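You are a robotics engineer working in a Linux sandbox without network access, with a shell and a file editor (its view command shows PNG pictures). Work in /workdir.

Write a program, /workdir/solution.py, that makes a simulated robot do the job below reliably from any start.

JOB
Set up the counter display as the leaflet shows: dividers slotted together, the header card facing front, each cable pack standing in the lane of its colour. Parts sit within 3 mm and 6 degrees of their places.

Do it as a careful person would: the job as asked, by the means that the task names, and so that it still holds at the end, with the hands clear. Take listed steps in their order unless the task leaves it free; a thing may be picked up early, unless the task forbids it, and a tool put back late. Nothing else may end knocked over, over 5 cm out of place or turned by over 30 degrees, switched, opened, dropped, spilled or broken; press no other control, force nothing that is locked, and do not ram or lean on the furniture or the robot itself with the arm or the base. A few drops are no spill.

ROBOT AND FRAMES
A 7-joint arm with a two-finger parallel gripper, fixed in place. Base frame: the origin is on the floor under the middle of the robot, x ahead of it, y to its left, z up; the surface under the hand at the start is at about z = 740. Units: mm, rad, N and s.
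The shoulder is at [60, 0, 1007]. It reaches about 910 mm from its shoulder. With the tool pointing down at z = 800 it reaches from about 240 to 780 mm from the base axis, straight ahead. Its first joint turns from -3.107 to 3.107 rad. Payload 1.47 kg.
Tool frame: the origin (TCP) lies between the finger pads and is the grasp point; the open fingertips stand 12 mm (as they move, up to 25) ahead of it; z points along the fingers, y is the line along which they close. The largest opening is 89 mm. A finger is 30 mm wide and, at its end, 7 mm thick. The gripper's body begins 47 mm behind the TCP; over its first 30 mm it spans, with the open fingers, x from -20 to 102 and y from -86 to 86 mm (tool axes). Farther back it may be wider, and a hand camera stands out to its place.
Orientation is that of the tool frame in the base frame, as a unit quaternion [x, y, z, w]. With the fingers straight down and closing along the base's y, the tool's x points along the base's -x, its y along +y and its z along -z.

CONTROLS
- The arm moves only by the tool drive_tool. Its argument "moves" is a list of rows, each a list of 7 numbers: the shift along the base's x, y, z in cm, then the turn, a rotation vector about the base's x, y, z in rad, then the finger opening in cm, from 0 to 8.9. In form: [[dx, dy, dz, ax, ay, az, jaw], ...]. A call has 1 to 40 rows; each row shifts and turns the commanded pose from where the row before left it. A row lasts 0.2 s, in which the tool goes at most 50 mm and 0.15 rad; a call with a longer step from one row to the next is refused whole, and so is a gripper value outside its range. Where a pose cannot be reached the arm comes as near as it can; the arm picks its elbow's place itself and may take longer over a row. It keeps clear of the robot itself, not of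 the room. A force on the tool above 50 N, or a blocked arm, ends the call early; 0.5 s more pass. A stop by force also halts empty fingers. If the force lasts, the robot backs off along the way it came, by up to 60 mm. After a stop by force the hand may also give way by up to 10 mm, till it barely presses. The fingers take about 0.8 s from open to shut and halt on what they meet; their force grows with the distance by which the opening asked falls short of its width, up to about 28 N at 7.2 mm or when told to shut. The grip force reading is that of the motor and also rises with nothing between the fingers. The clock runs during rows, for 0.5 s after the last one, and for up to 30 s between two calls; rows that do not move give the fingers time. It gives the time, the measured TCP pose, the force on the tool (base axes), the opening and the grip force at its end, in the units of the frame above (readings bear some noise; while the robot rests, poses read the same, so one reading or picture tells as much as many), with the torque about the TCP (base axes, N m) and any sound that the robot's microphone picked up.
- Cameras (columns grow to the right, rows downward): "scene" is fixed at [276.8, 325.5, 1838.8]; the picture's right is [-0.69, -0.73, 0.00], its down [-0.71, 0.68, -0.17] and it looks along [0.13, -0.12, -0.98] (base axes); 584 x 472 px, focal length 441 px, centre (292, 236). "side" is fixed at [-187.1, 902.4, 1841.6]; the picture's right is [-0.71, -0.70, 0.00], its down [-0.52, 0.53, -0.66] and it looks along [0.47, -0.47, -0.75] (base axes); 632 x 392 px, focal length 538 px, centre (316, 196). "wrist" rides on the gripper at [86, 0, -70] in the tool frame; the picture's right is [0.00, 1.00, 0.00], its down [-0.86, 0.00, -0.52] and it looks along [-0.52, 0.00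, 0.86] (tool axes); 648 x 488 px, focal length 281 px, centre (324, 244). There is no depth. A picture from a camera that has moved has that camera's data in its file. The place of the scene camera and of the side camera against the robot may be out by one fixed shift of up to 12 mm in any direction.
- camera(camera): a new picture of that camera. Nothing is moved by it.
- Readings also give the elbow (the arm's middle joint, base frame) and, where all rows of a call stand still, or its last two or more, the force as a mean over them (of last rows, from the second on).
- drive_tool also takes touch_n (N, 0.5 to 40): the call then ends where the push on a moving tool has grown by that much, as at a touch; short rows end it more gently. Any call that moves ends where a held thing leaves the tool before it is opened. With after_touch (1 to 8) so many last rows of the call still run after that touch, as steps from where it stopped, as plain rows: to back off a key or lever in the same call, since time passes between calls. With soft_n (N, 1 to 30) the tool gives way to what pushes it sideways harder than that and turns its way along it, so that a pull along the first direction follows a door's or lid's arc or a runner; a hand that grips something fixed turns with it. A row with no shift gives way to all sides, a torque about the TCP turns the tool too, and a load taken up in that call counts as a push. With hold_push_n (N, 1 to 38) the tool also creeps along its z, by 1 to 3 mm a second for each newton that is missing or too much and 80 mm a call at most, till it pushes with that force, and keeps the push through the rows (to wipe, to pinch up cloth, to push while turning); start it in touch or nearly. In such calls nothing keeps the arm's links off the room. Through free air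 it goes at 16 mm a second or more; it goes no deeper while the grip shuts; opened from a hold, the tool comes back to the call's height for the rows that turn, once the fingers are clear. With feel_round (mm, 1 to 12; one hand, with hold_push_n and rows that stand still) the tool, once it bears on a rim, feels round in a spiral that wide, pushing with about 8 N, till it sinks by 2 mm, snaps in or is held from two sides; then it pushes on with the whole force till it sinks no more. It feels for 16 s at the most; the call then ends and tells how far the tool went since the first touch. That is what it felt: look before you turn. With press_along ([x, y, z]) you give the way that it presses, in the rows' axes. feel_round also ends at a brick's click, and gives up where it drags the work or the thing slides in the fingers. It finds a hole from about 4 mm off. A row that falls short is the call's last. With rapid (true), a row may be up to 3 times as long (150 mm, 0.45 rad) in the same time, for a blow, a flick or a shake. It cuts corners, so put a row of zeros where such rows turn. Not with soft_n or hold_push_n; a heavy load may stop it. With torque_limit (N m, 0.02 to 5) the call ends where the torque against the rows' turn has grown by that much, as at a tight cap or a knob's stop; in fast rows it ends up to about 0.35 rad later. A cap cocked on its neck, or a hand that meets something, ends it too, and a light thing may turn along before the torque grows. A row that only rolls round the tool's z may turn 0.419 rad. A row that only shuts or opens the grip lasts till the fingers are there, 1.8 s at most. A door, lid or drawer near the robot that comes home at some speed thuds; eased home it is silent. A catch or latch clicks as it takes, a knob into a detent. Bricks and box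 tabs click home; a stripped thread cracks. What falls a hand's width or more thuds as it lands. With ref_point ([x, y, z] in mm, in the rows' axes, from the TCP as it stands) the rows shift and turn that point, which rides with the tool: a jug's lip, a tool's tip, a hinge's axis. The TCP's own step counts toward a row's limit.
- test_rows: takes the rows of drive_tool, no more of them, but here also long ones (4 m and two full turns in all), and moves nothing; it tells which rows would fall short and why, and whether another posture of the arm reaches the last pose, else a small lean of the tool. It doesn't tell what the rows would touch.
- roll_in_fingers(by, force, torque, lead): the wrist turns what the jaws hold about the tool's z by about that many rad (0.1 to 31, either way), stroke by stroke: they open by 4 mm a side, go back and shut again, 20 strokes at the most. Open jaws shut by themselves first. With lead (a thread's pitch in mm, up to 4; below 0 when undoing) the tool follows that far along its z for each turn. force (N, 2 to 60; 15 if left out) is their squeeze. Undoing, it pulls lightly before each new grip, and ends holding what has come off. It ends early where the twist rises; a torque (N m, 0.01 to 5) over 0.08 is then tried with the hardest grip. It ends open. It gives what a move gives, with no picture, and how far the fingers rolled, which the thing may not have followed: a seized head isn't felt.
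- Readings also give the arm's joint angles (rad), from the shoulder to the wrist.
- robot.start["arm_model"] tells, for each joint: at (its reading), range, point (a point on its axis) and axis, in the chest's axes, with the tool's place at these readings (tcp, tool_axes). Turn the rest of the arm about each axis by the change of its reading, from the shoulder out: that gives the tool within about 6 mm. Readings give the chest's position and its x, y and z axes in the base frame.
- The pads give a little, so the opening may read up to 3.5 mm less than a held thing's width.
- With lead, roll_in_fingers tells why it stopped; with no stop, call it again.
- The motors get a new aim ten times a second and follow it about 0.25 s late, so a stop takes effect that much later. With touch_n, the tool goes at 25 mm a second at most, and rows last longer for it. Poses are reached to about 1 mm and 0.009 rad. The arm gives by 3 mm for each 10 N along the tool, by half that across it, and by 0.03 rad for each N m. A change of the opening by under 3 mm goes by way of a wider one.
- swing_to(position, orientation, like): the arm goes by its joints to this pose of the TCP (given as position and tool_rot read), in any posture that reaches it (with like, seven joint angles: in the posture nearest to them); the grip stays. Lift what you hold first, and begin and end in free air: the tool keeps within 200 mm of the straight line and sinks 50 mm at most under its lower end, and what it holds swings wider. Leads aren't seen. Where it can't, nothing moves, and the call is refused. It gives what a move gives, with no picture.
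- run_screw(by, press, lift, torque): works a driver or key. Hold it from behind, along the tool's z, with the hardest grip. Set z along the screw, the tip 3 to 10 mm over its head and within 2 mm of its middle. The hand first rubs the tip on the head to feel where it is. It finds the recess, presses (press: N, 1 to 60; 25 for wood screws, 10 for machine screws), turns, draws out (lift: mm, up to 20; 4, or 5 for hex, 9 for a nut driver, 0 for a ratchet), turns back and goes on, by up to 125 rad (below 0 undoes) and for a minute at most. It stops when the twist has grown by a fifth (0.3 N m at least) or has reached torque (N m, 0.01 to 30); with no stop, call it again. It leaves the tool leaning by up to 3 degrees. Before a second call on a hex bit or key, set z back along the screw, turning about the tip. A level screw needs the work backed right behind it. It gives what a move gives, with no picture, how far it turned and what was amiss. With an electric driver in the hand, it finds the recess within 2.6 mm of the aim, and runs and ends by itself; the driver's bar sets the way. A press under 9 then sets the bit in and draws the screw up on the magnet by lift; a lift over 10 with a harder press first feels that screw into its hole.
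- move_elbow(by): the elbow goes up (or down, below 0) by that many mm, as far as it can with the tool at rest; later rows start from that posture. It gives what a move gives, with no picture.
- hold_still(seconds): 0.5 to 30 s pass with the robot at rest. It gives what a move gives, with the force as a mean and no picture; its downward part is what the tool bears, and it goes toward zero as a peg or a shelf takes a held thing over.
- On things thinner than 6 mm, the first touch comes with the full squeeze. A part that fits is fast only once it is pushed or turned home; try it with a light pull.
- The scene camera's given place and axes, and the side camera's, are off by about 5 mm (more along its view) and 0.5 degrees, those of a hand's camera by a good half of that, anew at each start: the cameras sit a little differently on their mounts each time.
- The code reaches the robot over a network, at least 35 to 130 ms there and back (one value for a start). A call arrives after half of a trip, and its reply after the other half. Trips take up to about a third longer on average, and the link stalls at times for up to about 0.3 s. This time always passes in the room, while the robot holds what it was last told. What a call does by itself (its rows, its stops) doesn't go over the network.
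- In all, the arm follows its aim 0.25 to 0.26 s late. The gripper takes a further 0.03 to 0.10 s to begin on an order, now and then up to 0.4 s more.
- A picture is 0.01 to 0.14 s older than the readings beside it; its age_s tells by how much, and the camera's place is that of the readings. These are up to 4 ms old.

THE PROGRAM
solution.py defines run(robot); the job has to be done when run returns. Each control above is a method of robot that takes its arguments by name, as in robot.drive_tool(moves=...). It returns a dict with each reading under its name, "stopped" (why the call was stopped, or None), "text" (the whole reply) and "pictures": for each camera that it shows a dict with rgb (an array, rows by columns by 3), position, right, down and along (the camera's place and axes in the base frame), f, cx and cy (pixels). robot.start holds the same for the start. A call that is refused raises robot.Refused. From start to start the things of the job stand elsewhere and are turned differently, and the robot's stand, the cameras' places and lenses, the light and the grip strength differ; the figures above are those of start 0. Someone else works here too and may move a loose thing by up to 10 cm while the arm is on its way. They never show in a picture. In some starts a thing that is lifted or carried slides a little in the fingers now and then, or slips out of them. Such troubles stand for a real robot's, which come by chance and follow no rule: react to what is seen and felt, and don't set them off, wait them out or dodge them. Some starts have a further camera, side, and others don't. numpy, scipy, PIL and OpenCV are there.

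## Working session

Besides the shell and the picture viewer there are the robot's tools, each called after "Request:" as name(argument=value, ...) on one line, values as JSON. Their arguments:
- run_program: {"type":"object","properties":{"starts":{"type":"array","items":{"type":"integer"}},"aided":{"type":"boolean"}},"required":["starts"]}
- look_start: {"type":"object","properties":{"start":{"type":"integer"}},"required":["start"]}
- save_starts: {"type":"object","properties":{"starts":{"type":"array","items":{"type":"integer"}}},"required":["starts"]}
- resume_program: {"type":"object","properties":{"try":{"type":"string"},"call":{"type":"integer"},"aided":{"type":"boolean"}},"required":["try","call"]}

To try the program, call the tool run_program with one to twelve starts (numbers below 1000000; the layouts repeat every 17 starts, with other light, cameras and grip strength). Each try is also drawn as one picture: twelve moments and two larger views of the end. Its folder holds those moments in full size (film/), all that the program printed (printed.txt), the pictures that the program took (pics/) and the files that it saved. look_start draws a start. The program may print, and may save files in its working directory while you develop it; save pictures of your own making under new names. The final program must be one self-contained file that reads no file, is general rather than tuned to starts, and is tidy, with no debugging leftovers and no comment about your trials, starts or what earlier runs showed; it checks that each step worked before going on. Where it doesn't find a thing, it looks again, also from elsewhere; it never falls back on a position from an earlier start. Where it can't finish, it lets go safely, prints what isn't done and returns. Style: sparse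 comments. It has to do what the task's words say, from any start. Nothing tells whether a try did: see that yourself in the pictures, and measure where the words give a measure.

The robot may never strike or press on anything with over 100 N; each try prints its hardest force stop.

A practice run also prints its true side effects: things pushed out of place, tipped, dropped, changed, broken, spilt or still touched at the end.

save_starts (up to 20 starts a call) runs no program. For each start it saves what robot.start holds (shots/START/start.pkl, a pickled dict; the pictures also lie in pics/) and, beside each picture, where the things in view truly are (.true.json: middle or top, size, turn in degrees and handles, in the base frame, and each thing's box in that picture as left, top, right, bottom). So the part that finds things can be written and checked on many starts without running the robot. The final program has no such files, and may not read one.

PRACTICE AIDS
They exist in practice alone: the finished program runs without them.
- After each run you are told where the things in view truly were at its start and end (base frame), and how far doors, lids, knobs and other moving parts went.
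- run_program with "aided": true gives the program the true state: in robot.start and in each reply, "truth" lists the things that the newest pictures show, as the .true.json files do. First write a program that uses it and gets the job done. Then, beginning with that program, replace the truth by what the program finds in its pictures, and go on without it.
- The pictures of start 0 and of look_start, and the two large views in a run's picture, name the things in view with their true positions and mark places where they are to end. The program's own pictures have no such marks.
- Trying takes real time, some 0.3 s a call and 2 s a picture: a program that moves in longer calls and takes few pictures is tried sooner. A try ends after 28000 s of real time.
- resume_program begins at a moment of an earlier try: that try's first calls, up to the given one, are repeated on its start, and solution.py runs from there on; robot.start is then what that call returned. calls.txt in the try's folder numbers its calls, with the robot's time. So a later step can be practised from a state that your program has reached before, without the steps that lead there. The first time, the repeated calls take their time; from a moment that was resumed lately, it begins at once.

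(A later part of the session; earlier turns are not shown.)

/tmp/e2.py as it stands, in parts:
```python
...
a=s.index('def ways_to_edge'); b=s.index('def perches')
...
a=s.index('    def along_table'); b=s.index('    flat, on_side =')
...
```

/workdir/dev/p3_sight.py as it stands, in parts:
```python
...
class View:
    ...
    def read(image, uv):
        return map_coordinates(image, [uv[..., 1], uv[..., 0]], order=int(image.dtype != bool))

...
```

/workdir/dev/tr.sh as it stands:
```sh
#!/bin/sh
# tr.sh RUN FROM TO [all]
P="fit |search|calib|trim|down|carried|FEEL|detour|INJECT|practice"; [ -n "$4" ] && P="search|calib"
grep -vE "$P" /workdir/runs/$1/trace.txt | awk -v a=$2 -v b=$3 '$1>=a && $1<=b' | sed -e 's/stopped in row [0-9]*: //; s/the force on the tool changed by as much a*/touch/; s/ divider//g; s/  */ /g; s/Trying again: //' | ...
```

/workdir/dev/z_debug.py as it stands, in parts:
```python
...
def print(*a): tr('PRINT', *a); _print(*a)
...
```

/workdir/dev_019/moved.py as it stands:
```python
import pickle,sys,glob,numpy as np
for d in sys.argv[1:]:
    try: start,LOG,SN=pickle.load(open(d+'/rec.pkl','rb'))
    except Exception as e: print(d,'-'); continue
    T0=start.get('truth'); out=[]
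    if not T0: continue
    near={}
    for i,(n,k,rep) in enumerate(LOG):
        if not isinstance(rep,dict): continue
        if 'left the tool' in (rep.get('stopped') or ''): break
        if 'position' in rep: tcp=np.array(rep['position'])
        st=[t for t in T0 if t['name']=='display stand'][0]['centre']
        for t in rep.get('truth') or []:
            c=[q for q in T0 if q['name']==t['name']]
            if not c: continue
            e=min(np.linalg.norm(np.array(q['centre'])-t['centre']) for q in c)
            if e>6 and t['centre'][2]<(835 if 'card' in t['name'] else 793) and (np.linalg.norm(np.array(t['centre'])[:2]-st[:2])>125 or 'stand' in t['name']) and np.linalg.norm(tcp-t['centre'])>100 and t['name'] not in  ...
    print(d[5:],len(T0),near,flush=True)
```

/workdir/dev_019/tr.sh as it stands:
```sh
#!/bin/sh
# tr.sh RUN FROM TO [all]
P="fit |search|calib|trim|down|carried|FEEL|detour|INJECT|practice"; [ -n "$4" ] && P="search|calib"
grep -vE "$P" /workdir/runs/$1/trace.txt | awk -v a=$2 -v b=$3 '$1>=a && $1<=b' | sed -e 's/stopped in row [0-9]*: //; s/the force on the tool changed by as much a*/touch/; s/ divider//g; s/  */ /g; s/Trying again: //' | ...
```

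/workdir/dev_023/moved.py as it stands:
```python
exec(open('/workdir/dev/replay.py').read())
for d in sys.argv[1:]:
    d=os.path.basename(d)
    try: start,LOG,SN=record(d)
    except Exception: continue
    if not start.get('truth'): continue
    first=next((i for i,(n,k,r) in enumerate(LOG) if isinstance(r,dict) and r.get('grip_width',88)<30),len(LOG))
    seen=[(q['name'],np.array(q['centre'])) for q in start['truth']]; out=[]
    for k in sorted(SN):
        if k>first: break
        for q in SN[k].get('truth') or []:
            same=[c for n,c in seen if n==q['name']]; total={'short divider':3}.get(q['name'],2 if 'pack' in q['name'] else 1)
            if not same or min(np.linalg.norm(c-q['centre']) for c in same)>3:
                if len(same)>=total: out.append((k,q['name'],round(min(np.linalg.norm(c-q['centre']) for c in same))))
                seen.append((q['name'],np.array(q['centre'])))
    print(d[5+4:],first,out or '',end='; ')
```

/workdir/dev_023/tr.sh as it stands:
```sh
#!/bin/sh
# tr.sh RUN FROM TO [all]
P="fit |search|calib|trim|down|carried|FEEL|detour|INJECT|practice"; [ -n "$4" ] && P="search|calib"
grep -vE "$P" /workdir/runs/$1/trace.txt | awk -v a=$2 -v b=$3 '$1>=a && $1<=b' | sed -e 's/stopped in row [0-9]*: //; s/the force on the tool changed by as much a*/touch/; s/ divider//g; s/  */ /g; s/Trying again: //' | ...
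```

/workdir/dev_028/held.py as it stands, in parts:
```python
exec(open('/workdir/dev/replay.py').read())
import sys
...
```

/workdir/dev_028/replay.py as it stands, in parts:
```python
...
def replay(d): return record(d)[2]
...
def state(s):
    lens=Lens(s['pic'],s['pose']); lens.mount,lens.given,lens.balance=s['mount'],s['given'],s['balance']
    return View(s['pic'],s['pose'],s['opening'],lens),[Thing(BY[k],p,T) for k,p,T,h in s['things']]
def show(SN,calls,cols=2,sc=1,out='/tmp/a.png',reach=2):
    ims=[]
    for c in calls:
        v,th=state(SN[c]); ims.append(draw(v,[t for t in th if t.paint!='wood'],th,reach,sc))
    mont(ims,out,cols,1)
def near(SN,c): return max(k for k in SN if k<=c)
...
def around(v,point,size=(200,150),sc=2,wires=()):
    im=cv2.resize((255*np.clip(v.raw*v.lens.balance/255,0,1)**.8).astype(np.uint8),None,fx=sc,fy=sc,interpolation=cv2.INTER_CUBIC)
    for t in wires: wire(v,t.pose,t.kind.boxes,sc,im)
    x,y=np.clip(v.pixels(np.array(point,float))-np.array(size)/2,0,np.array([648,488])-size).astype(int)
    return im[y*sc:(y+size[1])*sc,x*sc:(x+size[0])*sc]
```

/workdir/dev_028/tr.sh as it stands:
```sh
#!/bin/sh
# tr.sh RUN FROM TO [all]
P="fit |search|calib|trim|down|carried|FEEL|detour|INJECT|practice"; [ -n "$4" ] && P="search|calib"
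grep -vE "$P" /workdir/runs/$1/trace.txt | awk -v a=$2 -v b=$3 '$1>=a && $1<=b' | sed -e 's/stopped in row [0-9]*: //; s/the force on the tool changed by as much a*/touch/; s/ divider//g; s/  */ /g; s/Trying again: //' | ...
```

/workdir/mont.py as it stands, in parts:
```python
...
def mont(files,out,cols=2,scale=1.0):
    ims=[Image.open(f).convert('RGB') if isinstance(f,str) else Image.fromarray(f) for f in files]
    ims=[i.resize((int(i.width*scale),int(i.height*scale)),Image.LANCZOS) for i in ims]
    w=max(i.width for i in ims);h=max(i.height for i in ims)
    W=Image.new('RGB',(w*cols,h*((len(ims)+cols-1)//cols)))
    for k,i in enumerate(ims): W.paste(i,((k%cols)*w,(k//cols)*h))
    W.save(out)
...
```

Request:
run_program(starts=[217,218,220,222,223,229,230,231,232,233,234,235], aided=true)

```text
start 217: the program ran to its end; ended at 305 s after 184 calls; force stops 0; side effects: none; picture: runs/029_start217/film.png
truly, at the start (base frame, mm): display stand middle [432.0, 202.0, 769.0], turned 68.0 degrees; long divider middle [510.0, 480.0, 770.0], turned -90.0 degrees; short divider middle [460.0, 540.0, 770.0], turned -90.0 degrees; short divider middle [460.0, 420.0, 770.0], turned -90.0 degrees; short divider middle [560.0, 480.0, 770.0], turned -90.0 degrees; header card middle [579.0, -100.0, 831.0], turned -90.0 degrees; red cable pack middle [433.0, -97.0, 791.0], turned -110.0 degrees; red cable pack middle [344.0, -124.0, 791.0], turned -97.0 degrees; yellow cable pack middle [385.0, 1.0, 791.0], turned -89.0 degrees; yellow cable pack middle [504.0, -265.0, 791.0], turned -59.0 degrees; blue cable pack middle [327.0, -224.0, 791.0], turned -50.0 degrees; blue cable pack middle [445.0, 10.0, 791.0], turned 21.0 degrees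; orange cable pack middle [518.0, -126.0, 791.0], turned -95.0 degrees; orange cable pack middle [290.0, -53.0, 791.0], turned -75.0 degrees
truly, at the end (base frame, mm): display stand middle [431.0, 203.0, 769.0], turned 68.0 degrees; long divider middle [435.0, 201.0, 770.0], turned -112.0 degrees; short divider middle [460.0, 540.0, 770.0], turned -90.0 degrees; short divider middle [460.0, 420.0, 770.0], turned -90.0 degrees; short divider middle [560.0, 480.0, 770.0], turned -90.0 degrees; header card middle [390.0, 219.0, 831.0], turned 68.0 degrees; red cable pack middle [433.0, -97.0, 791.0], turned -110.0 degrees; red cable pack middle [344.0, -124.0, 791.0], turned -97.0 degrees; yellow cable pack middle [385.0, 1.0, 791.0], turned -89.0 degrees; yellow cable pack middle [504.0, -265.0, 791.0], turned -59.0 degrees; blue cable pack middle [327.0, -224.0, 791.0], turned -50.0 degrees; blue cable pack middle [444.0, 10.0, 791.0], turned 21.0 degrees; orange cable pack middle [518.0, -126.0, 791.0], turned -95.0 degrees; orange cable pack middle [290.0, -53.0, 791.0], turned -75.0 degrees; leaflet middle [790.0, 353.0, 873.0], turned -100.0 degrees
Trying again: the part slipped out.
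The display is set up.

start 218: the program ran to its end; ended at 317 s after 186 calls; force stops 0; side effects: none; picture: runs/029_start218/film.png
truly, at the start (base frame, mm): display stand middle [485.0, 250.0, 769.0], turned -86.0 degrees; long divider middle [510.0, 530.0, 770.0], turned -90.0 degrees; short divider middle [460.0, 590.0, 770.0], turned -90.0 degrees; short divider middle [460.0, 470.0, 770.0], turned -90.0 degrees; short divider middle [560.0, 530.0, 770.0], turned -90.0 degrees; header card middle [579.0, -50.0, 831.0], turned -90.0 degrees; red cable pack middle [527.0, 15.0, 791.0], turned -101.0 degrees; red cable pack middle [380.0, -75.0, 791.0], turned -75.0 degrees; yellow cable pack middle [335.0, 42.0, 791.0], turned -121.0 degrees; yellow cable pack middle [404.0, -187.0, 791.0], turned -58.0 degrees; blue cable pack middle [293.0, -158.0, 791.0], turned -56.0 degrees; blue cable pack middle [443.0, 67.0, 791.0], turned -161.0 degrees; orange cable pack middle [451.0, -95.0, 791.0], turned -93.0 degrees; orange cable pack middle [316.0, -30.0, 791.0], turned -87.0 degrees
truly, at the end (base frame, mm): display stand middle [486.0, 249.0, 769.0], turned -87.0 degrees; long divider middle [482.0, 249.0, 770.0], turned -87.0 degrees; short divider middle [460.0, 590.0, 770.0], turned -90.0 degrees; short divider middle [460.0, 470.0, 770.0], turned -90.0 degrees; short divider middle [560.0, 530.0, 770.0], turned -90.0 degrees; header card middle [531.0, 252.0, 831.0], turned -87.0 degrees; red cable pack middle [527.0, 15.0, 791.0], turned -101.0 degrees; red cable pack middle [380.0, -75.0, 791.0], turned -75.0 degrees; yellow cable pack middle [335.0, 42.0, 791.0], turned -121.0 degrees; yellow cable pack middle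 [404.0, -187.0, 791.0], turned -58.0 degrees; blue cable pack middle [293.0, -158.0, 791.0], turned -56.0 degrees; blue cable pack middle [443.0, 67.0, 791.0], turned -161.0 degrees; orange cable pack middle [451.0, -95.0, 791.0], turned -93.0 degrees; orange cable pack middle [316.0, -30.0, 791.0], turned -87.0 degrees; leaflet middle [779.0, 442.0, 873.0], turned -96.0 degrees
Trying again: the part slipped out.
The display is set up.

start 220: the program ran to its end; ended at 294 s after 181 calls; force stops 0; side effects: none; picture: runs/029_start220/film.png
truly, at the start (base frame, mm): display stand middle [321.0, 513.0, 769.0], turned -56.0 degrees; long divider middle [127.0, 735.0, 770.0], turned -45.0 degrees; short divider middle [50.0, 742.0, 770.0], turned -45.0 degrees; short divider middle [134.0, 658.0, 770.0], turned -45.0 degrees; short divider middle [163.0, 771.0, 770.0], turned -45.0 degrees; header card middle [586.0, 374.0, 831.0], turned -45.0 degrees; red cable pack middle [541.0, 316.0, 791.0], turned -43.0 degrees; red cable pack middle [406.0, 254.0, 791.0], turned 162.0 degrees; yellow cable pack middle [279.0, 288.0, 791.0], turned -58.0 degrees; yellow cable pack middle [573.0, 176.0, 791.0], turned -49.0 degrees; blue cable pack middle [520.0, 108.0, 791.0], turned -34.0 degrees; blue cable pack middle [425.0, 359.0, 791.0], turned -158.0 degrees; orange cable pack middle [608.0, 264.0, 791.0], turned 89.0 degrees; orange cable pack middle [334.0, 212.0, 791.0], turned -51.0 degrees
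truly, at the end (base frame, mm): display stand middle [321.0, 513.0, 769.0], turned -56.0 degrees; long divider middle [318.0, 511.0, 770.0], turned -56.0 degrees; short divider middle [50.0, 742.0, 770.0], turned -45.0 degrees; short divider middle [134.0, 658.0, 770.0], turned -45.0 degrees; short divider middle [163.0, 771.0, 770.0], turned -45.0 degrees; header card middle [358.0, 539.0, 831.0], turned -56.0 degrees; red cable pack middle [541.0, 316.0, 791.0], turned -43.0 degrees; red cable pack middle [406.0, 254.0, 791.0], turned 162.0 degrees; yellow cable pack middle [279.0, 288.0, 791.0], turned -58.0 degrees; yellow cable pack middle [573.0, 176.0, 791.0], turned -49.0 degrees; blue cable pack middle [520.0, 108.0, 791.0], turned -34.0 degrees; blue cable pack middle [425.0, 359.0, 791.0], turned -158.0 degrees; orange cable pack middle [608.0, 264.0, 791.0], turned 89.0 degrees; orange cable pack middle [334.0, 212.0, 791.0], turned -51.0 degrees; leaflet middle [378.0, 735.0, 873.0], turned -46.0 degrees
Trying again: the part slipped out.
The display is set up.

start 222: the program ran to its end; ended at 495 s after 293 calls; force stops 0; side effects: none; picture: runs/029_start222/film.png
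truly, at the start (base frame, mm): display stand middle [416.0, 181.0, 769.0], turned -112.0 degrees; long divider middle [510.0, 480.0, 770.0], turned -90.0 degrees; short divider middle [460.0, 540.0, 770.0], turned -90.0 degrees; short divider middle [460.0, 420.0, 770.0], turned -90.0 degrees; short divider middle [560.0, 480.0, 770.0], turned -90.0 degrees; header card middle [579.0, -100.0, 831.0], turned -90.0 degrees; red cable pack middle [499.0, -78.0, 791.0], turned -85.0 degrees; red cable pack middle [345.0, -191.0, 791.0], turned -87.0 degrees; yellow cable pack middle [384.0, -15.0, 791.0], turned -63.0 degrees; yellow cable pack middle [397.0, -254.0, 791.0], turned -93.0 degrees; blue cable pack middle [290.0, -105.0, 791.0], turned -98.0 degrees; blue cable pack middle [481.0, -2.0, 791.0], turned -75.0 degrees; orange cable pack middle [505.0, -146.0, 791.0], turned -130.0 degrees; orange cable pack middle [292.0, -34.0, 791.0], turned -95.0 degrees
truly, at the end (base frame, mm): display stand middle [410.0, 185.0, 769.0], turned -110.0 degrees; long divider middle [407.0, 187.0, 770.0], turned -110.0 degrees; short divider middle [460.0, 540.0, 770.0], turned -90.0 degrees; short divider middle [460.0, 420.0, 770.0], turned -90.0 degrees; short divider middle [560.0, 480.0, 770.0], turned -90.0 degrees; header card middle [452.0, 170.0, 831.0], turned -110.0 degrees; red cable pack middle [499.0, -78.0, 791.0], turned -85.0 degrees; red cable pack middle [345.0, -191.0, 791.0], turned -87.0 degrees; yellow cable pack middle [339.0, -34.0, 786.0], turned -72.0 degrees; yellow cable pack middle [397.0, -254.0, 791.0], turned -93.0 degrees; blue cable pack middle [290.0, -105.0, 791.0], turned -98.0 degrees; blue cable pack middle [435.0, -23.0,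 760.0], turned -63.0 degrees; orange cable pack middle [505.0, -146.0, 791.0], turned -130.0 degrees; orange cable pack middle [288.0, -33.0, 792.0], turned -95.0 degrees
Trying again: the part slipped out.
The display is set up.

start 223: the program ran to its end; ended at 407 s after 243 calls; force stops 0; side effects: none; picture: runs/029_start223/film.png
truly, at the start (base frame, mm): display stand middle [444.0, 258.0, 769.0], turned -97.0 degrees; long divider middle [510.0, 530.0, 770.0], turned -90.0 degrees; short divider middle [460.0, 590.0, 770.0], turned -90.0 degrees; short divider middle [460.0, 470.0, 770.0], turned -90.0 degrees; short divider middle [560.0, 530.0, 770.0], turned -90.0 degrees; header card middle [579.0, -50.0, 831.0], turned -90.0 degrees; red cable pack middle [447.0, -12.0, 791.0], turned -97.0 degrees; red cable pack middle [364.0, -17.0, 791.0], turned -44.0 degrees; yellow cable pack middle [406.0, 59.0, 791.0], turned -79.0 degrees; yellow cable pack middle [467.0, -122.0, 791.0], turned -75.0 degrees; blue cable pack middle [307.0, -187.0, 791.0], turned -51.0 degrees; blue cable pack middle [483.0, 88.0, 791.0], turned -86.0 degrees; orange cable pack middle [505.0, -30.0, 791.0], turned -89.0 degrees; orange cable pack middle [294.0, -32.0, 791.0], turned -72.0 degrees
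truly, at the end (base frame, mm): display stand middle [451.0, 258.0, 769.0], turned -96.0 degrees; long divider middle [447.0, 259.0, 770.0], turned -96.0 degrees; short divider middle [460.0, 590.0, 770.0], turned -90.0 degrees; short divider middle [460.0, 470.0, 770.0], turned -90.0 degrees; short divider middle [560.0, 530.0, 770.0], turned -90.0 degrees; header card middle [493.0, 255.0, 831.0], turned -96.0 degrees; red cable pack middle [447.0, -12.0, 791.0], turned -97.0 degrees; red cable pack middle [364.0, -17.0, 791.0], turned -44.0 degrees; yellow cable pack middle [406.0, 59.0, 791.0], turned -79.0 degrees; yellow cable pack middle [467.0, -122.0, 791.0], turned -75.0 degrees; blue cable pack middle [307.0, -187.0, 791.0], turned -51.0 degrees; blue cable pack middle [483.0, 88.0, 791.0], turned -86.0 degrees; orange cable pack middle [505.0, -30.0, 791.0], turned -89.0 degrees; orange cable pack middle [294.0, -32.0, 791.0], turned -72.0 degrees
Trying again: the part slipped out.
The display is set up.

start 229: the program ran to its end; ended at 346 s after 204 calls; force stops 0; side effects: none; picture: runs/029_start229/film.png
truly, at the start (base frame, mm): display stand middle [412.0, 135.0, 769.0], turned 168.0 degrees; long divider middle [510.0, 430.0, 770.0], turned -90.0 degrees; short divider middle [460.0, 490.0, 770.0], turned -90.0 degrees; short divider middle [460.0, 370.0, 770.0], turned -90.0 degrees; short divider middle [560.0, 430.0, 770.0], turned -90.0 degrees; header card middle [579.0, -150.0, 831.0], turned -90.0 degrees; red cable pack middle [394.0, -106.0, 791.0], turned -63.0 degrees; red cable pack middle [334.0, -184.0, 791.0], turned -118.0 degrees; yellow cable pack middle [325.0, 14.0, 791.0], turned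 -71.0 degrees; yellow cable pack middle [452.0, -226.0, 791.0], turned -58.0 degrees; blue cable pack middle [396.0, -311.0, 791.0], turned 76.0 degrees; blue cable pack middle [432.0, -30.0, 791.0], turned -128.0 degrees; orange cable pack middle [506.0, -104.0, 791.0], turned -85.0 degrees; orange cable pack middle [298.0, -52.0, 791.0], turned 171.0 degrees
truly, at the end (base frame, mm): display stand middle [414.0, 134.0, 769.0], turned 168.0 degrees; long divider middle [415.0, 138.0, 770.0], turned 168.0 degrees; short divider middle [460.0, 490.0, 770.0], turned -90.0 degrees; short divider middle [460.0, 370.0, 770.0], turned -90.0 degrees; short divider middle [560.0, 430.0, 770.0], turned -90.0 degrees; header card middle [404.0, 90.0, 831.0], turned 168.0 degrees; red cable pack middle [394.0, -106.0, 791.0], turned -63.0 degrees; red cable pack middle [334.0, -184.0, 791.0], turned -118.0 degrees; yellow cable pack middle [326.0, 12.0, 791.0], turned -65.0 degrees; yellow cable pack middle [452.0, -226.0, 791.0], turned -58.0 degrees; blue cable pack middle [396.0, -311.0, 791.0], turned 76.0 degrees; blue cable pack middle [432.0, -30.0, 791.0], turned -128.0 degrees; orange cable pack middle [506.0, -104.0, 791.0], turned -85.0 degrees; orange cable pack middle [298.0, -52.0, 791.0], turned 171.0 degrees; leaflet middle [766.0, 279.0, 873.0], turned -92.0 degrees
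Trying again: the part slipped out.
The display is set up.

start 230: the program ran to its end; ended at 324 s after 188 calls; force stops 0; side effects: none; picture: runs/029_start230/film.png
truly, at the start (base frame, mm): display stand middle [503.0, 93.0, 769.0], turned -46.0 degrees; long divider middle [510.0, 380.0, 770.0], turned -90.0 degrees; short divider middle [460.0, 440.0, 770.0], turned -90.0 degrees; short divider middle [460.0, 320.0, 770.0], turned -90.0 degrees; short divider middle [560.0, 380.0, 770.0], turned -90.0 degrees; header card middle [579.0, -200.0, 831.0], turned -90.0 degrees; red cable pack middle [485.0, -165.0, 791.0], turned 7.0 degrees; red cable pack middle [380.0, -159.0, 791.0], turned -80.0 degrees; yellow cable pack middle [418.0, -79.0, 791.0], turned -57.0 degrees; yellow cable pack middle [526.0, -345.0, 791.0], turned -77.0 degrees; blue cable pack middle [283.0, -230.0, 791.0], turned 100.0 degrees; blue cable pack middle [519.0, -79.0, 791.0], turned 125.0 degrees; orange cable pack middle [515.0, -262.0, 791.0], turned -91.0 degrees; orange cable pack middle [304.0, -107.0, 791.0], turned -70.0 degrees
truly, at the end (base frame, mm): display stand middle [504.0, 93.0, 769.0], turned -46.0 degrees; long divider middle [501.0, 91.0, 770.0], turned 134.0 degrees; short divider middle [460.0, 440.0, 770.0], turned -90.0 degrees; short divider middle [460.0, 320.0, 770.0], turned -90.0 degrees; short divider middle [560.0, 380.0, 770.0], turned -90.0 degrees; header card middle [536.0, 124.0, 831.0], turned -46.0 degrees; red cable pack middle [485.0, -165.0, 791.0], turned 7.0 degrees; red cable pack middle [380.0, -159.0, 791.0], turned -80.0 degrees; yellow cable pack middle [418.0, -79.0, 791.0], turned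 -57.0 degrees; yellow cable pack middle [526.0, -345.0, 791.0], turned -77.0 degrees; blue cable pack middle [283.0, -230.0, 791.0], turned 100.0 degrees; blue cable pack middle [519.0, -79.0, 791.0], turned 125.0 degrees; orange cable pack middle [515.0, -262.0, 791.0], turned -91.0 degrees; orange cable pack middle [304.0, -107.0, 791.0], turned -70.0 degrees; leaflet middle [810.0, 217.0, 873.0], turned -71.0 degrees
Trying again: the part slipped out.
The display is set up.

start 231: the program ran to its end; ended at 358 s after 199 calls; force stops 0; side effects: none; picture: runs/029_start231/film.png
truly, at the start (base frame, mm): display stand middle [310.0, 370.0, 769.0], turned -145.0 degrees; long divider middle [127.0, 665.0, 770.0], turned -45.0 degrees; short divider middle [50.0, 672.0, 770.0], turned -45.0 degrees; short divider middle [134.0, 587.0, 770.0], turned -45.0 degrees; short divider middle [163.0, 700.0, 770.0], turned -45.0 degrees; header card middle [586.0, 303.0, 831.0], turned -45.0 degrees; red cable pack middle [500.0, 279.0, 791.0], turned -43.0 degrees; red cable pack middle [420.0, 73.0, 791.0], turned -73.0 degrees; yellow cable pack middle [355.0, 227.0, 791.0], turned -74.0 degrees; yellow cable pack middle [575.0, 111.0, 791.0], turned -54.0 degrees; blue cable pack middle [542.0, 31.0, 791.0], turned -139.0 degrees; blue cable pack middle [410.0, 284.0, 791.0], turned -28.0 degrees; orange cable pack middle [550.0, 196.0, 791.0], turned -96.0 degrees; orange cable pack middle [437.0, 191.0, 791.0], turned -38.0 degrees
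truly, at the end (base frame, mm): display stand middle [311.0, 370.0, 769.0], turned -145.0 degrees; long divider middle [309.0, 374.0, 770.0], turned -145.0 degrees; short divider middle [50.0, 672.0, 770.0], turned -45.0 degrees; short divider middle [134.0, 587.0, 770.0], turned -45.0 degrees; short divider middle [163.0, 700.0, 770.0], turned -45.0 degrees; header card middle [337.0, 335.0, 831.0], turned -145.0 degrees; red cable pack middle [474.0, 247.0, 755.0], turned -38.0 degrees; red cable pack middle [420.0, 73.0, 791.0], turned -73.0 degrees; yellow cable pack middle [355.0, 227.0, 791.0], turned -74.0 degrees; yellow cable pack middle [575.0, 111.0, 791.0], turned -54.0 degrees; blue cable pack middle [542.0, 31.0, 791.0], turned -139.0 degrees; blue cable pack middle [410.0, 284.0, 791.0], turned -28.0 degrees; orange cable pack middle [550.0, 196.0, 791.0], turned -96.0 degrees; orange cable pack middle [437.0, 191.0, 791.0], turned -38.0 degrees; leaflet middle [411.0, 706.0, 873.0], turned -57.0 degrees
Trying again: the part slipped out.
The display is set up.

start 232: the program ran to its end; ended at 576 s after 323 calls; force stops 0; side effects: none; picture: runs/029_start232/film.png
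truly, at the start (base frame, mm): display stand middle [542.0, 288.0, 769.0], turned -118.0 degrees; long divider middle [610.0, 580.0, 770.0], turned -90.0 degrees; short divider middle [560.0, 640.0, 770.0], turned -90.0 degrees; short divider middle [560.0, 520.0, 770.0], turned -90.0 degrees; short divider middle [660.0, 580.0, 770.0], turned -90.0 degrees; header card middle [679.0, 0.0, 831.0], turned -90.0 degrees; red cable pack middle [554.0, 36.0, 791.0], turned -101.0 degrees; red cable pack middle [483.0, -54.0, 791.0], turned -83.0 degrees; yellow cable pack middle [472.0, 103.0, 791.0], turned -77.0 degrees; yellow cable pack middle [554.0, -108.0, 791.0], turned -96.0 degrees; blue cable pack middle [456.0, -122.0, 791.0], turned -73.0 degrees; blue cable pack middle [558.0, 99.0, 791.0], turned 6.0 degrees; orange cable pack middle [620.0, 39.0, 791.0], turned -85.0 degrees; orange cable pack middle [497.0, 21.0, 791.0], turned -76.0 degrees
truly, at the end (base frame, mm): display stand middle [543.0, 290.0, 769.0], turned -118.0 degrees; long divider middle [539.0, 291.0, 770.0], turned -118.0 degrees; short divider middle [560.0, 640.0, 770.0], turned -90.0 degrees; short divider middle [560.0, 520.0, 770.0], turned -90.0 degrees; short divider middle [660.0, 580.0, 770.0], turned -90.0 degrees; header card middle [582.0, 269.0, 831.0], turned -118.0 degrees; red cable pack middle [492.0, 38.0, 779.0], turned -88.0 degrees; red cable pack middle [483.0, -54.0, 791.0], turned -83.0 degrees; yellow cable pack middle [472.0, 103.0, 791.0], turned -77.0 degrees; yellow cable pack middle [554.0, -108.0, 791.0], turned -96.0 degrees; blue cable pack middle [456.0, -122.0, 791.0], turned -73.0 degrees; blue cable pack middle [558.0, 99.0, 791.0], turned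 6.0 degrees; orange cable pack middle [569.0, 34.0, 772.0], turned -88.0 degrees; orange cable pack middle [431.0, 6.0, 755.0], turned -76.0 degrees; leaflet middle [923.0, 373.0, 873.0], turned -90.0 degrees
Trying again: the part slipped out.
The display is set up.

start 233: the program ran to its end; ended at 330 s after 195 calls; force stops 0; side effects: none; picture: runs/029_start233/film.png
truly, at the start (base frame, mm): display stand middle [219.0, 534.0, 769.0], turned -143.0 degrees; long divider middle [127.0, 735.0, 770.0], turned -45.0 degrees; short divider middle [50.0, 742.0, 770.0], turned -45.0 degrees; short divider middle [134.0, 658.0, 770.0], turned -45.0 degrees; short divider middle [163.0, 771.0, 770.0], turned -45.0 degrees; header card middle [586.0, 374.0, 831.0], turned -45.0 degrees; red cable pack middle [330.0, 272.0, 791.0], turned -24.0 degrees; red cable pack middle [432.0, 275.0, 791.0], turned -40.0 degrees; yellow cable pack middle [353.0, 424.0, 791.0], turned -23.0 degrees; yellow cable pack middle [546.0, 118.0, 791.0], turned -47.0 degrees; blue cable pack middle [455.0, 119.0, 791.0], turned -31.0 degrees; blue cable pack middle [417.0, 357.0, 791.0], turned -28.0 degrees; orange cable pack middle [539.0, 254.0, 791.0], turned -18.0 degrees; orange cable pack middle [365.0, 194.0, 791.0], turned -50.0 degrees
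truly, at the end (base frame, mm): display stand middle [220.0, 534.0, 769.0], turned -143.0 degrees; long divider middle [217.0, 537.0, 770.0], turned -143.0 degrees; short divider middle [50.0, 742.0, 770.0], turned -45.0 degrees; short divider middle [134.0, 658.0, 770.0], turned -45.0 degrees; short divider middle [163.0, 771.0, 770.0], turned -45.0 degrees; header card middle [246.0, 498.0, 831.0], turned -143.0 degrees; red cable pack middle [330.0, 272.0, 791.0], turned -24.0 degrees; red cable pack middle [432.0, 275.0, 791.0], turned -40.0 degrees; yellow cable pack middle [353.0, 424.0, 791.0], turned -23.0 degrees; yellow cable pack middle [546.0, 118.0, 791.0], turned -47.0 degrees; blue cable pack middle [455.0, 119.0, 791.0], turned -31.0 degrees; blue cable pack middle [417.0, 357.0, 791.0], turned -28.0 degrees; orange cable pack middle [539.0, 254.0, 791.0], turned -18.0 degrees; orange cable pack middle [365.0, 194.0, 791.0], turned -50.0 degrees; leaflet middle [425.0, 791.0, 873.0], turned -32.0 degrees
Trying again: the part slipped out.
The display is set up.

start 234: the program ran to its end; ended at 499 s after 366 calls; force stops 0; side effects: none; picture: runs/029_start234/film.png
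truly, at the start (base frame, mm): display stand middle [432.0, 202.0, 769.0], turned 68.0 degrees; long divider middle [510.0, 480.0, 770.0], turned -90.0 degrees; short divider middle [460.0, 540.0, 770.0], turned -90.0 degrees; short divider middle [460.0, 420.0, 770.0], turned -90.0 degrees; short divider middle [560.0, 480.0, 770.0], turned -90.0 degrees; header card middle [579.0, -100.0, 831.0], turned -90.0 degrees; red cable pack middle [433.0, -97.0, 791.0], turned -110.0 degrees; red cable pack middle [344.0, -124.0, 791.0], turned -97.0 degrees; yellow cable pack middle [385.0, 1.0, 791.0], turned -89.0 degrees; yellow cable pack middle [504.0, -265.0, 791.0], turned -59.0 degrees; blue cable pack middle [327.0, -224.0, 791.0], turned -50.0 degrees; blue cable pack middle [445.0, 10.0, 791.0], turned 21.0 degrees; orange cable pack middle [518.0, -126.0, 791.0], turned -95.0 degrees; orange cable pack middle [290.0, -53.0, 791.0], turned -75.0 degrees
truly, at the end (base frame, mm): display stand middle [430.0, 202.0, 769.0], turned 69.0 degrees; long divider middle [434.0, 201.0, 770.0], turned -111.0 degrees; short divider middle [460.0, 540.0, 770.0], turned -90.0 degrees; short divider middle [460.0, 420.0, 770.0], turned -90.0 degrees; short divider middle [560.0, 480.0, 770.0], turned -90.0 degrees; header card middle [389.0, 218.0, 831.0], turned 69.0 degrees; red cable pack middle [433.0, -97.0, 791.0], turned -110.0 degrees; red cable pack middle [344.0, -124.0, 791.0], turned -97.0 degrees; yellow cable pack middle [385.0, 1.0, 791.0], turned -89.0 degrees; yellow cable pack middle [504.0, -265.0, 791.0], turned -59.0 degrees; blue cable pack middle [327.0, -224.0, 791.0], turned -50.0 degrees; blue cable pack middle [445.0, 10.0, 791.0], turned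 21.0 degrees; orange cable pack middle [518.0, -126.0, 791.0], turned -95.0 degrees; orange cable pack middle [290.0, -53.0, 791.0], turned -75.0 degrees; leaflet middle [790.0, 353.0, 873.0], turned -100.0 degrees
Trying again: the part slipped out.
The display is set up.

start 235: the program ran to its end; ended at 618 s after 374 calls; force stops 1, the hardest at 50 N; side effects: none; picture: runs/029_start235/film.png
truly, at the start (base frame, mm): display stand middle [485.0, 250.0, 769.0], turned -86.0 degrees; long divider middle [510.0, 530.0, 770.0], turned -90.0 degrees; short divider middle [460.0, 590.0, 770.0], turned -90.0 degrees; short divider middle [460.0, 470.0, 770.0], turned -90.0 degrees; short divider middle [560.0, 530.0, 770.0], turned -90.0 degrees; header card middle [579.0, -50.0, 831.0], turned -90.0 degrees; red cable pack middle [527.0, 15.0, 791.0], turned -101.0 degrees; red cable pack middle [380.0, -75.0, 791.0], turned -75.0 degrees; yellow cable pack middle [335.0, 42.0, 791.0], turned -121.0 degrees; yellow cable pack middle [404.0, -187.0, 791.0], turned -58.0 degrees; blue cable pack middle [293.0, -158.0, 791.0], turned -56.0 degrees; blue cable pack middle [443.0, 67.0, 791.0], turned -161.0 degrees; orange cable pack middle [451.0, -95.0, 791.0], turned -93.0 degrees; orange cable pack middle [316.0, -30.0, 791.0], turned -87.0 degrees
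truly, at the end (base frame, mm): display stand middle [455.0, 256.0, 769.0], turned -99.0 degrees; long divider middle [452.0, 257.0, 770.0], turned -99.0 degrees; short divider middle [460.0, 590.0, 770.0], turned -90.0 degrees; short divider middle [460.0, 470.0, 770.0], turned -90.0 degrees; short divider middle [560.0, 530.0, 770.0], turned -90.0 degrees; header card middle [499.0, 248.0, 831.0], turned -99.0 degrees; red cable pack middle [459.0, 20.0, 755.0], turned -93.0 degrees; red cable pack middle [380.0, -75.0, 791.0], turned -75.0 degrees; yellow cable pack middle [335.0, 42.0, 791.0], turned -121.0 degrees; yellow cable pack middle [404.0, -187.0, 791.0], turned -58.0 degrees; blue cable pack middle [293.0, -158.0, 791.0], turned -56.0 degrees; blue cable pack middle [443.0, 67.0, 791.0], turned -161.0 degrees; orange cable pack middle [451.0, -95.0, 791.0], turned -93.0 degrees; orange cable pack middle [316.0, -30.0, 791.0], turned -87.0 degrees; leaflet middle [779.0, 442.0, 873.0], turned -96.0 degrees
Trying again: the part slipped out.
Trying again: the arm did not get there (stopped in row 7: the force on the tool passed its limit at 50 N (the readings are from after the stop); the commanded pose is now the measured one).
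Trying again: the stand is not where it was.
The display is set up.
```

```bash
cd /workdir; for s in 217 218 220 222 223 229 230 231 232 233 234 235; do echo == $s; grep -E "INJECT|FORCED|PLAN|PRINT|NOPLAN" runs/029_start$s/trace.txt | awk '/INJECT/{f=1} f' | grep -vE "INJECT|slipped|is set up" | sed 's/header card/card/g; s/  */ /g' | cut -c1-130; done; sh dev/tr.sh 029_start235 130 300 | cut -c1-150 | head -50
```

```text
== 217
141 PLAN card | card [565. 59. 792.] tilts 54 10 w 3 0 to [391. 219. 832.] [0. 0. 1.]
== 218
142 PLAN card | card [581. 112. 829.] tilts 9 10 w 3 0 to [530. 253. 831.] [-0. -0. 1.]
== 220
136 PLAN card | card [589. 372. 831.] tilts 10 10 w 3 0 to [358. 538. 832.] [-0. -0. 1.]
== 222
161 PLAN aside holder | card [466. 126. 821.] tilts 39 0 w 3 30 to [ 579. -100. 832.] [0. 0. 1.]
247 PLAN card | card [580. -99. 831.] tilts 10 10 w 3 0 to [458. 164. 832.] [0. 0. 1.]
== 223
144 PLAN aside holder | card [576. 187. 774.] tilts 18 0 w 3 30 to [579. -50. 832.] [0. 0. 1.]
199 PLAN card | card [580. -47. 831.] tilts 10 10 w 3 0 to [489. 253. 832.] [-0. 0. 1.]
== 229
140 PLAN aside stand | card [334. 175. 793.] tilts 60 0 w 3 18 to [403. 91. 831.] [0. 0. 1.]
== 230
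140 PLAN card | card [ 581. -199. 831.] tilts 10 10 w 3 0 to [536. 124. 832.] [ 0. -0. 1.]
== 231
152 PLAN card | card [467. 330. 813.] tilts 34 10 w 3 0 to [335. 333. 832.] [-0. 0. 1.]
== 232
170 PLAN aside holder | card [612. 31. 841.] tilts 36 0 w 3 30 to [678. -0. 832.] [0. 0. 1.]
274 PLAN card | card [681. 2. 829.] tilts 10 10 w 3 0 to [582. 268. 832.] [-0. 0. 1.]
== 233
143 PLAN card | card [531. 318. 805.] tilts 42 10 w 3 0 to [247. 499. 831.] [0. 0. 1.]
== 234
317 PLAN card | card [ 579. -207. 831.] tilts 10 10 w 3 0 to [390. 218. 832.] [-0. 0. 1.]
== 235
154 PLAN aside holder | card [515. 56. 818.] tilts 25 0 w 3 18 to [580. -49. 832.] [0. 0. 1.]
160 PRINT Trying again: the arm did not get there (stopped in row 7: the force on the tool passed its limit at 50 N (the readings 
209 PLAN aside holder | card [512. 57. 820.] tilts 25 0 w 3 18 to [580. -49. 832.] [0. 0. 1.]
258 PLAN card | card [581. -50. 831.] tilts 10 10 w 3 0 to [530. 252. 832.] [-0. 0. 1.]
272 PRINT Trying again: the stand is not where it was.
327 PLAN card | card [581. -51. 831.] tilts 10 10 w 3 0 to [499. 249. 832.] [0. 0. 1.]
138 LOCATE header card 4 0.62 [514.6 56.2 818. ] up [ 1. 90. 43.] TRUE [-0.6 -0.2 -0. ] 65
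138 LOCATE red cable pack 4 0.22 [447.6 41.7 798.1] up [-23. -38. 90.] TRUE [ 15.4 -22.7 -43.1] 90
154 LOCATE red cable pack 4 0.51 [462.6 19.7 754.9] up [ -0. -100. 0.] TRUE [ 0.4 -0.7 0.1] 90
154 REVIEW header card [514.6 56.2 818. ] up [ 1. 90. 43.] TRUE [-0.6 -0.2 -0. ] 65
154 REVIEW red cable pack [462.6 19.7 754.9] up [ -0. -100. 0.] TRUE [ 0.4 -0.7 0.1] 90
154 PLAN aside holder | header card [515. 56. 818.] tilts 25 0 w 3 18 to [580. -49. 832.] [0. 0. 1.]
160 stop: the force on the tool passed its limit at [ 0.1 -0.2 5. ] [445.1 32.9 894.8]
160 PRINT the arm did not get there (the force on the tool passed its limit at 50 N (the readings are from after the stop); the commanded pose is now 
189 stop: touch [-0.1 -0.7 1. ] [430. 32.7 857.6]
189 seated [100.9 -14.5 37. 2.5 95.5 150.1] w 3.40
209 REVIEW header card [511.9 57.5 819.7] up [ 1. 91. 42.] TRUE [ 0.1 -0.5 -0.7] 64
209 REVIEW red cable pack [459.4 20.7 755.4] up [ -0. -100. 0.] TRUE [-0.4 -0.7 -0.4] 90
209 PLAN aside holder | header card [512. 57. 820.] tilts 25 0 w 3 18 to [580. -49. 832.] [0. 0. 1.]
216 held 3.00 [ -1.5 97.3 -57. 0.1 0.1 -0.1]
240 stop: touch [1.2 0.5 1.1] [579.9 -75.9 928.6]
240 seated [ 0.6 0.2 3.8 0.1 -0.1 -0.1] w 3.00
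258 REVIEW red cable pack [458.8 20.1 755.6] up [ -0. -100. 0.] TRUE [ 0.2 -0.1 -0.6] 90
258 PLAN header card | header card [581. -50. 831.] tilts 10 10 w 3 0 to [530. 252. 832.] [-0. 0. 1.]
266 held 2.70 [ 0. 0.3 0.5 -0.1 0.1 0.1]
272 PRINT the stand is not where it was.
296 stop: touch [ 1.1 -0.7 1. ] [582.7 -49.5 912. ]
296 seated [305.3 30. -0.5 0.1 1.5 176.4] w 3.10
```

```bash
cd /workdir; cat dev/moved.py dev/mini.py; python dev/moved.py 029_start235 'display stand' | head -30; python dev/mini.py 029_start235 156 163 'header card' | cut -c1-220
```

```text
"""moved.py RUN NAME [thr]: calls at which a thing truly moved"""
import pickle,sys,numpy as np
M=pickle.load(open(f'/workdir/runs/{sys.argv[1]}/mini.pkl','rb')); last=None; thr=float(sys.argv[3]) if len(sys.argv)>3 else 2
for m in M:
    q=[q for q in m['r'].get('truth') or [] if q['name']==sys.argv[2]]
    if q:
        c=np.array([*q[0]['centre'],q[0]['yaw']])
        if last is not None and np.abs(c-last[0]).max()>thr: print(last[1],'->',m['i'],m['n'],c-last[0],m['r']['position'],m['r']['contact_force'],m['r']['grip_width'],m['r']['stopped'],m['plan'] and m['plan'][0])
        last=c,m['i']
"""mini.py RUN A B NAME..: per-call readings with the truth of some things"""
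import pickle,sys,numpy as np
M=pickle.load(open(f'/workdir/runs/{sys.argv[1]}/mini.pkl','rb'))
for m in M:
    if int(sys.argv[2])<=m['i']<=int(sys.argv[3]) and m['n']!='camera':
        r=m['r']; k=m['k']
        T=[[int(v) for v in (*q['centre'],q['yaw'],q['tilt'])] for n in sys.argv[4:] for q in sorted([q for q in r.get('truth') or [] if n in q['name']],key=lambda q:np.linalg.norm(np.subtract(q['centre'],r['position'])))[:1]]
        print(m['i'],m['n'][:5],len(k.get('moves',[])),k.get('touch_n',''),r['position'],r['contact_force'],r['wrist_torque'],r['grip_width'],(r['stopped'] or '')[18:40],*T)
161 -> 162 drive_tool [-31.   6.   0. -13.] [442.8, 32.7, 919.6] [0.0, -0.4, -0.2] 2.6 None 
156 swing 0  [449.3, 38.1, 1074.7] [1.3, 0.2, 0.2] [0.0, -0.03, 0.0] 39.3  [514, 56, 818, -92, 65]
157 drive 33 6 [416.2, 34.9, 921.7] [0.9, -0.1, 0.1] [-0.01, -0.03, -0.01] 39.3  [514, 56, 818, -92, 65]
158 drive 26 4 [442.3, 32.9, 862.2] [0.2, -1.0, -0.8] [0.0, 0.02, 0.01] 39.3  [514, 56, 818, -92, 65]
159 drive 1  [443.1, 32.9, 865.8] [-1.1, -0.7, 4.9] [0.11, -0.66, -0.05] 18.5  [516, 56, 820, -92, 63]
160 drive 21  [445.1, 32.9, 894.8] [0.1, -0.2, 5.0] [-0.18, -0.62, -0.03] 12.3 the force on the tool  [510, 56, 836, -92, 51]
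161 drive 1  [445.3, 33.0, 895.0] [-0.9, 0.9, 5.5] [0.14, -0.64, 0.04] 12.3  [511, 56, 836, -92, 51]
162 drive 4  [442.8, 32.7, 919.6] [0.0, -0.4, -0.2] [-0.03, 0.04, 0.01] 2.6  [483, 59, 840, -92, 26]
163 drive 5  [459.0, 34.5, 977.4] [0.6, -0.4, -1.0] [-0.01, 0.02, 0.0] 2.6  [498, 61, 898, -92, 26]
```

```bash
cd /workdir; python - <<'E'
exec(open('/workdir/dev/replay.py').read())
SN=replay('029_start235'); ks=[k for k in sorted(SN) if 125<k<260]; print(ks)
ims=[]
for c in (130,134,138,197,205,209):
    v,th=state(SN[near(SN,c)]); ims.append(around(v,(490,100,800),(420,300),1,[th[0]]))
mont(ims,'/tmp/a.png',3,1)
E
```

```text
[126, 130, 134, 138, 142, 146, 150, 154, 197, 201, 205, 209, 246, 250, 254, 258]
```

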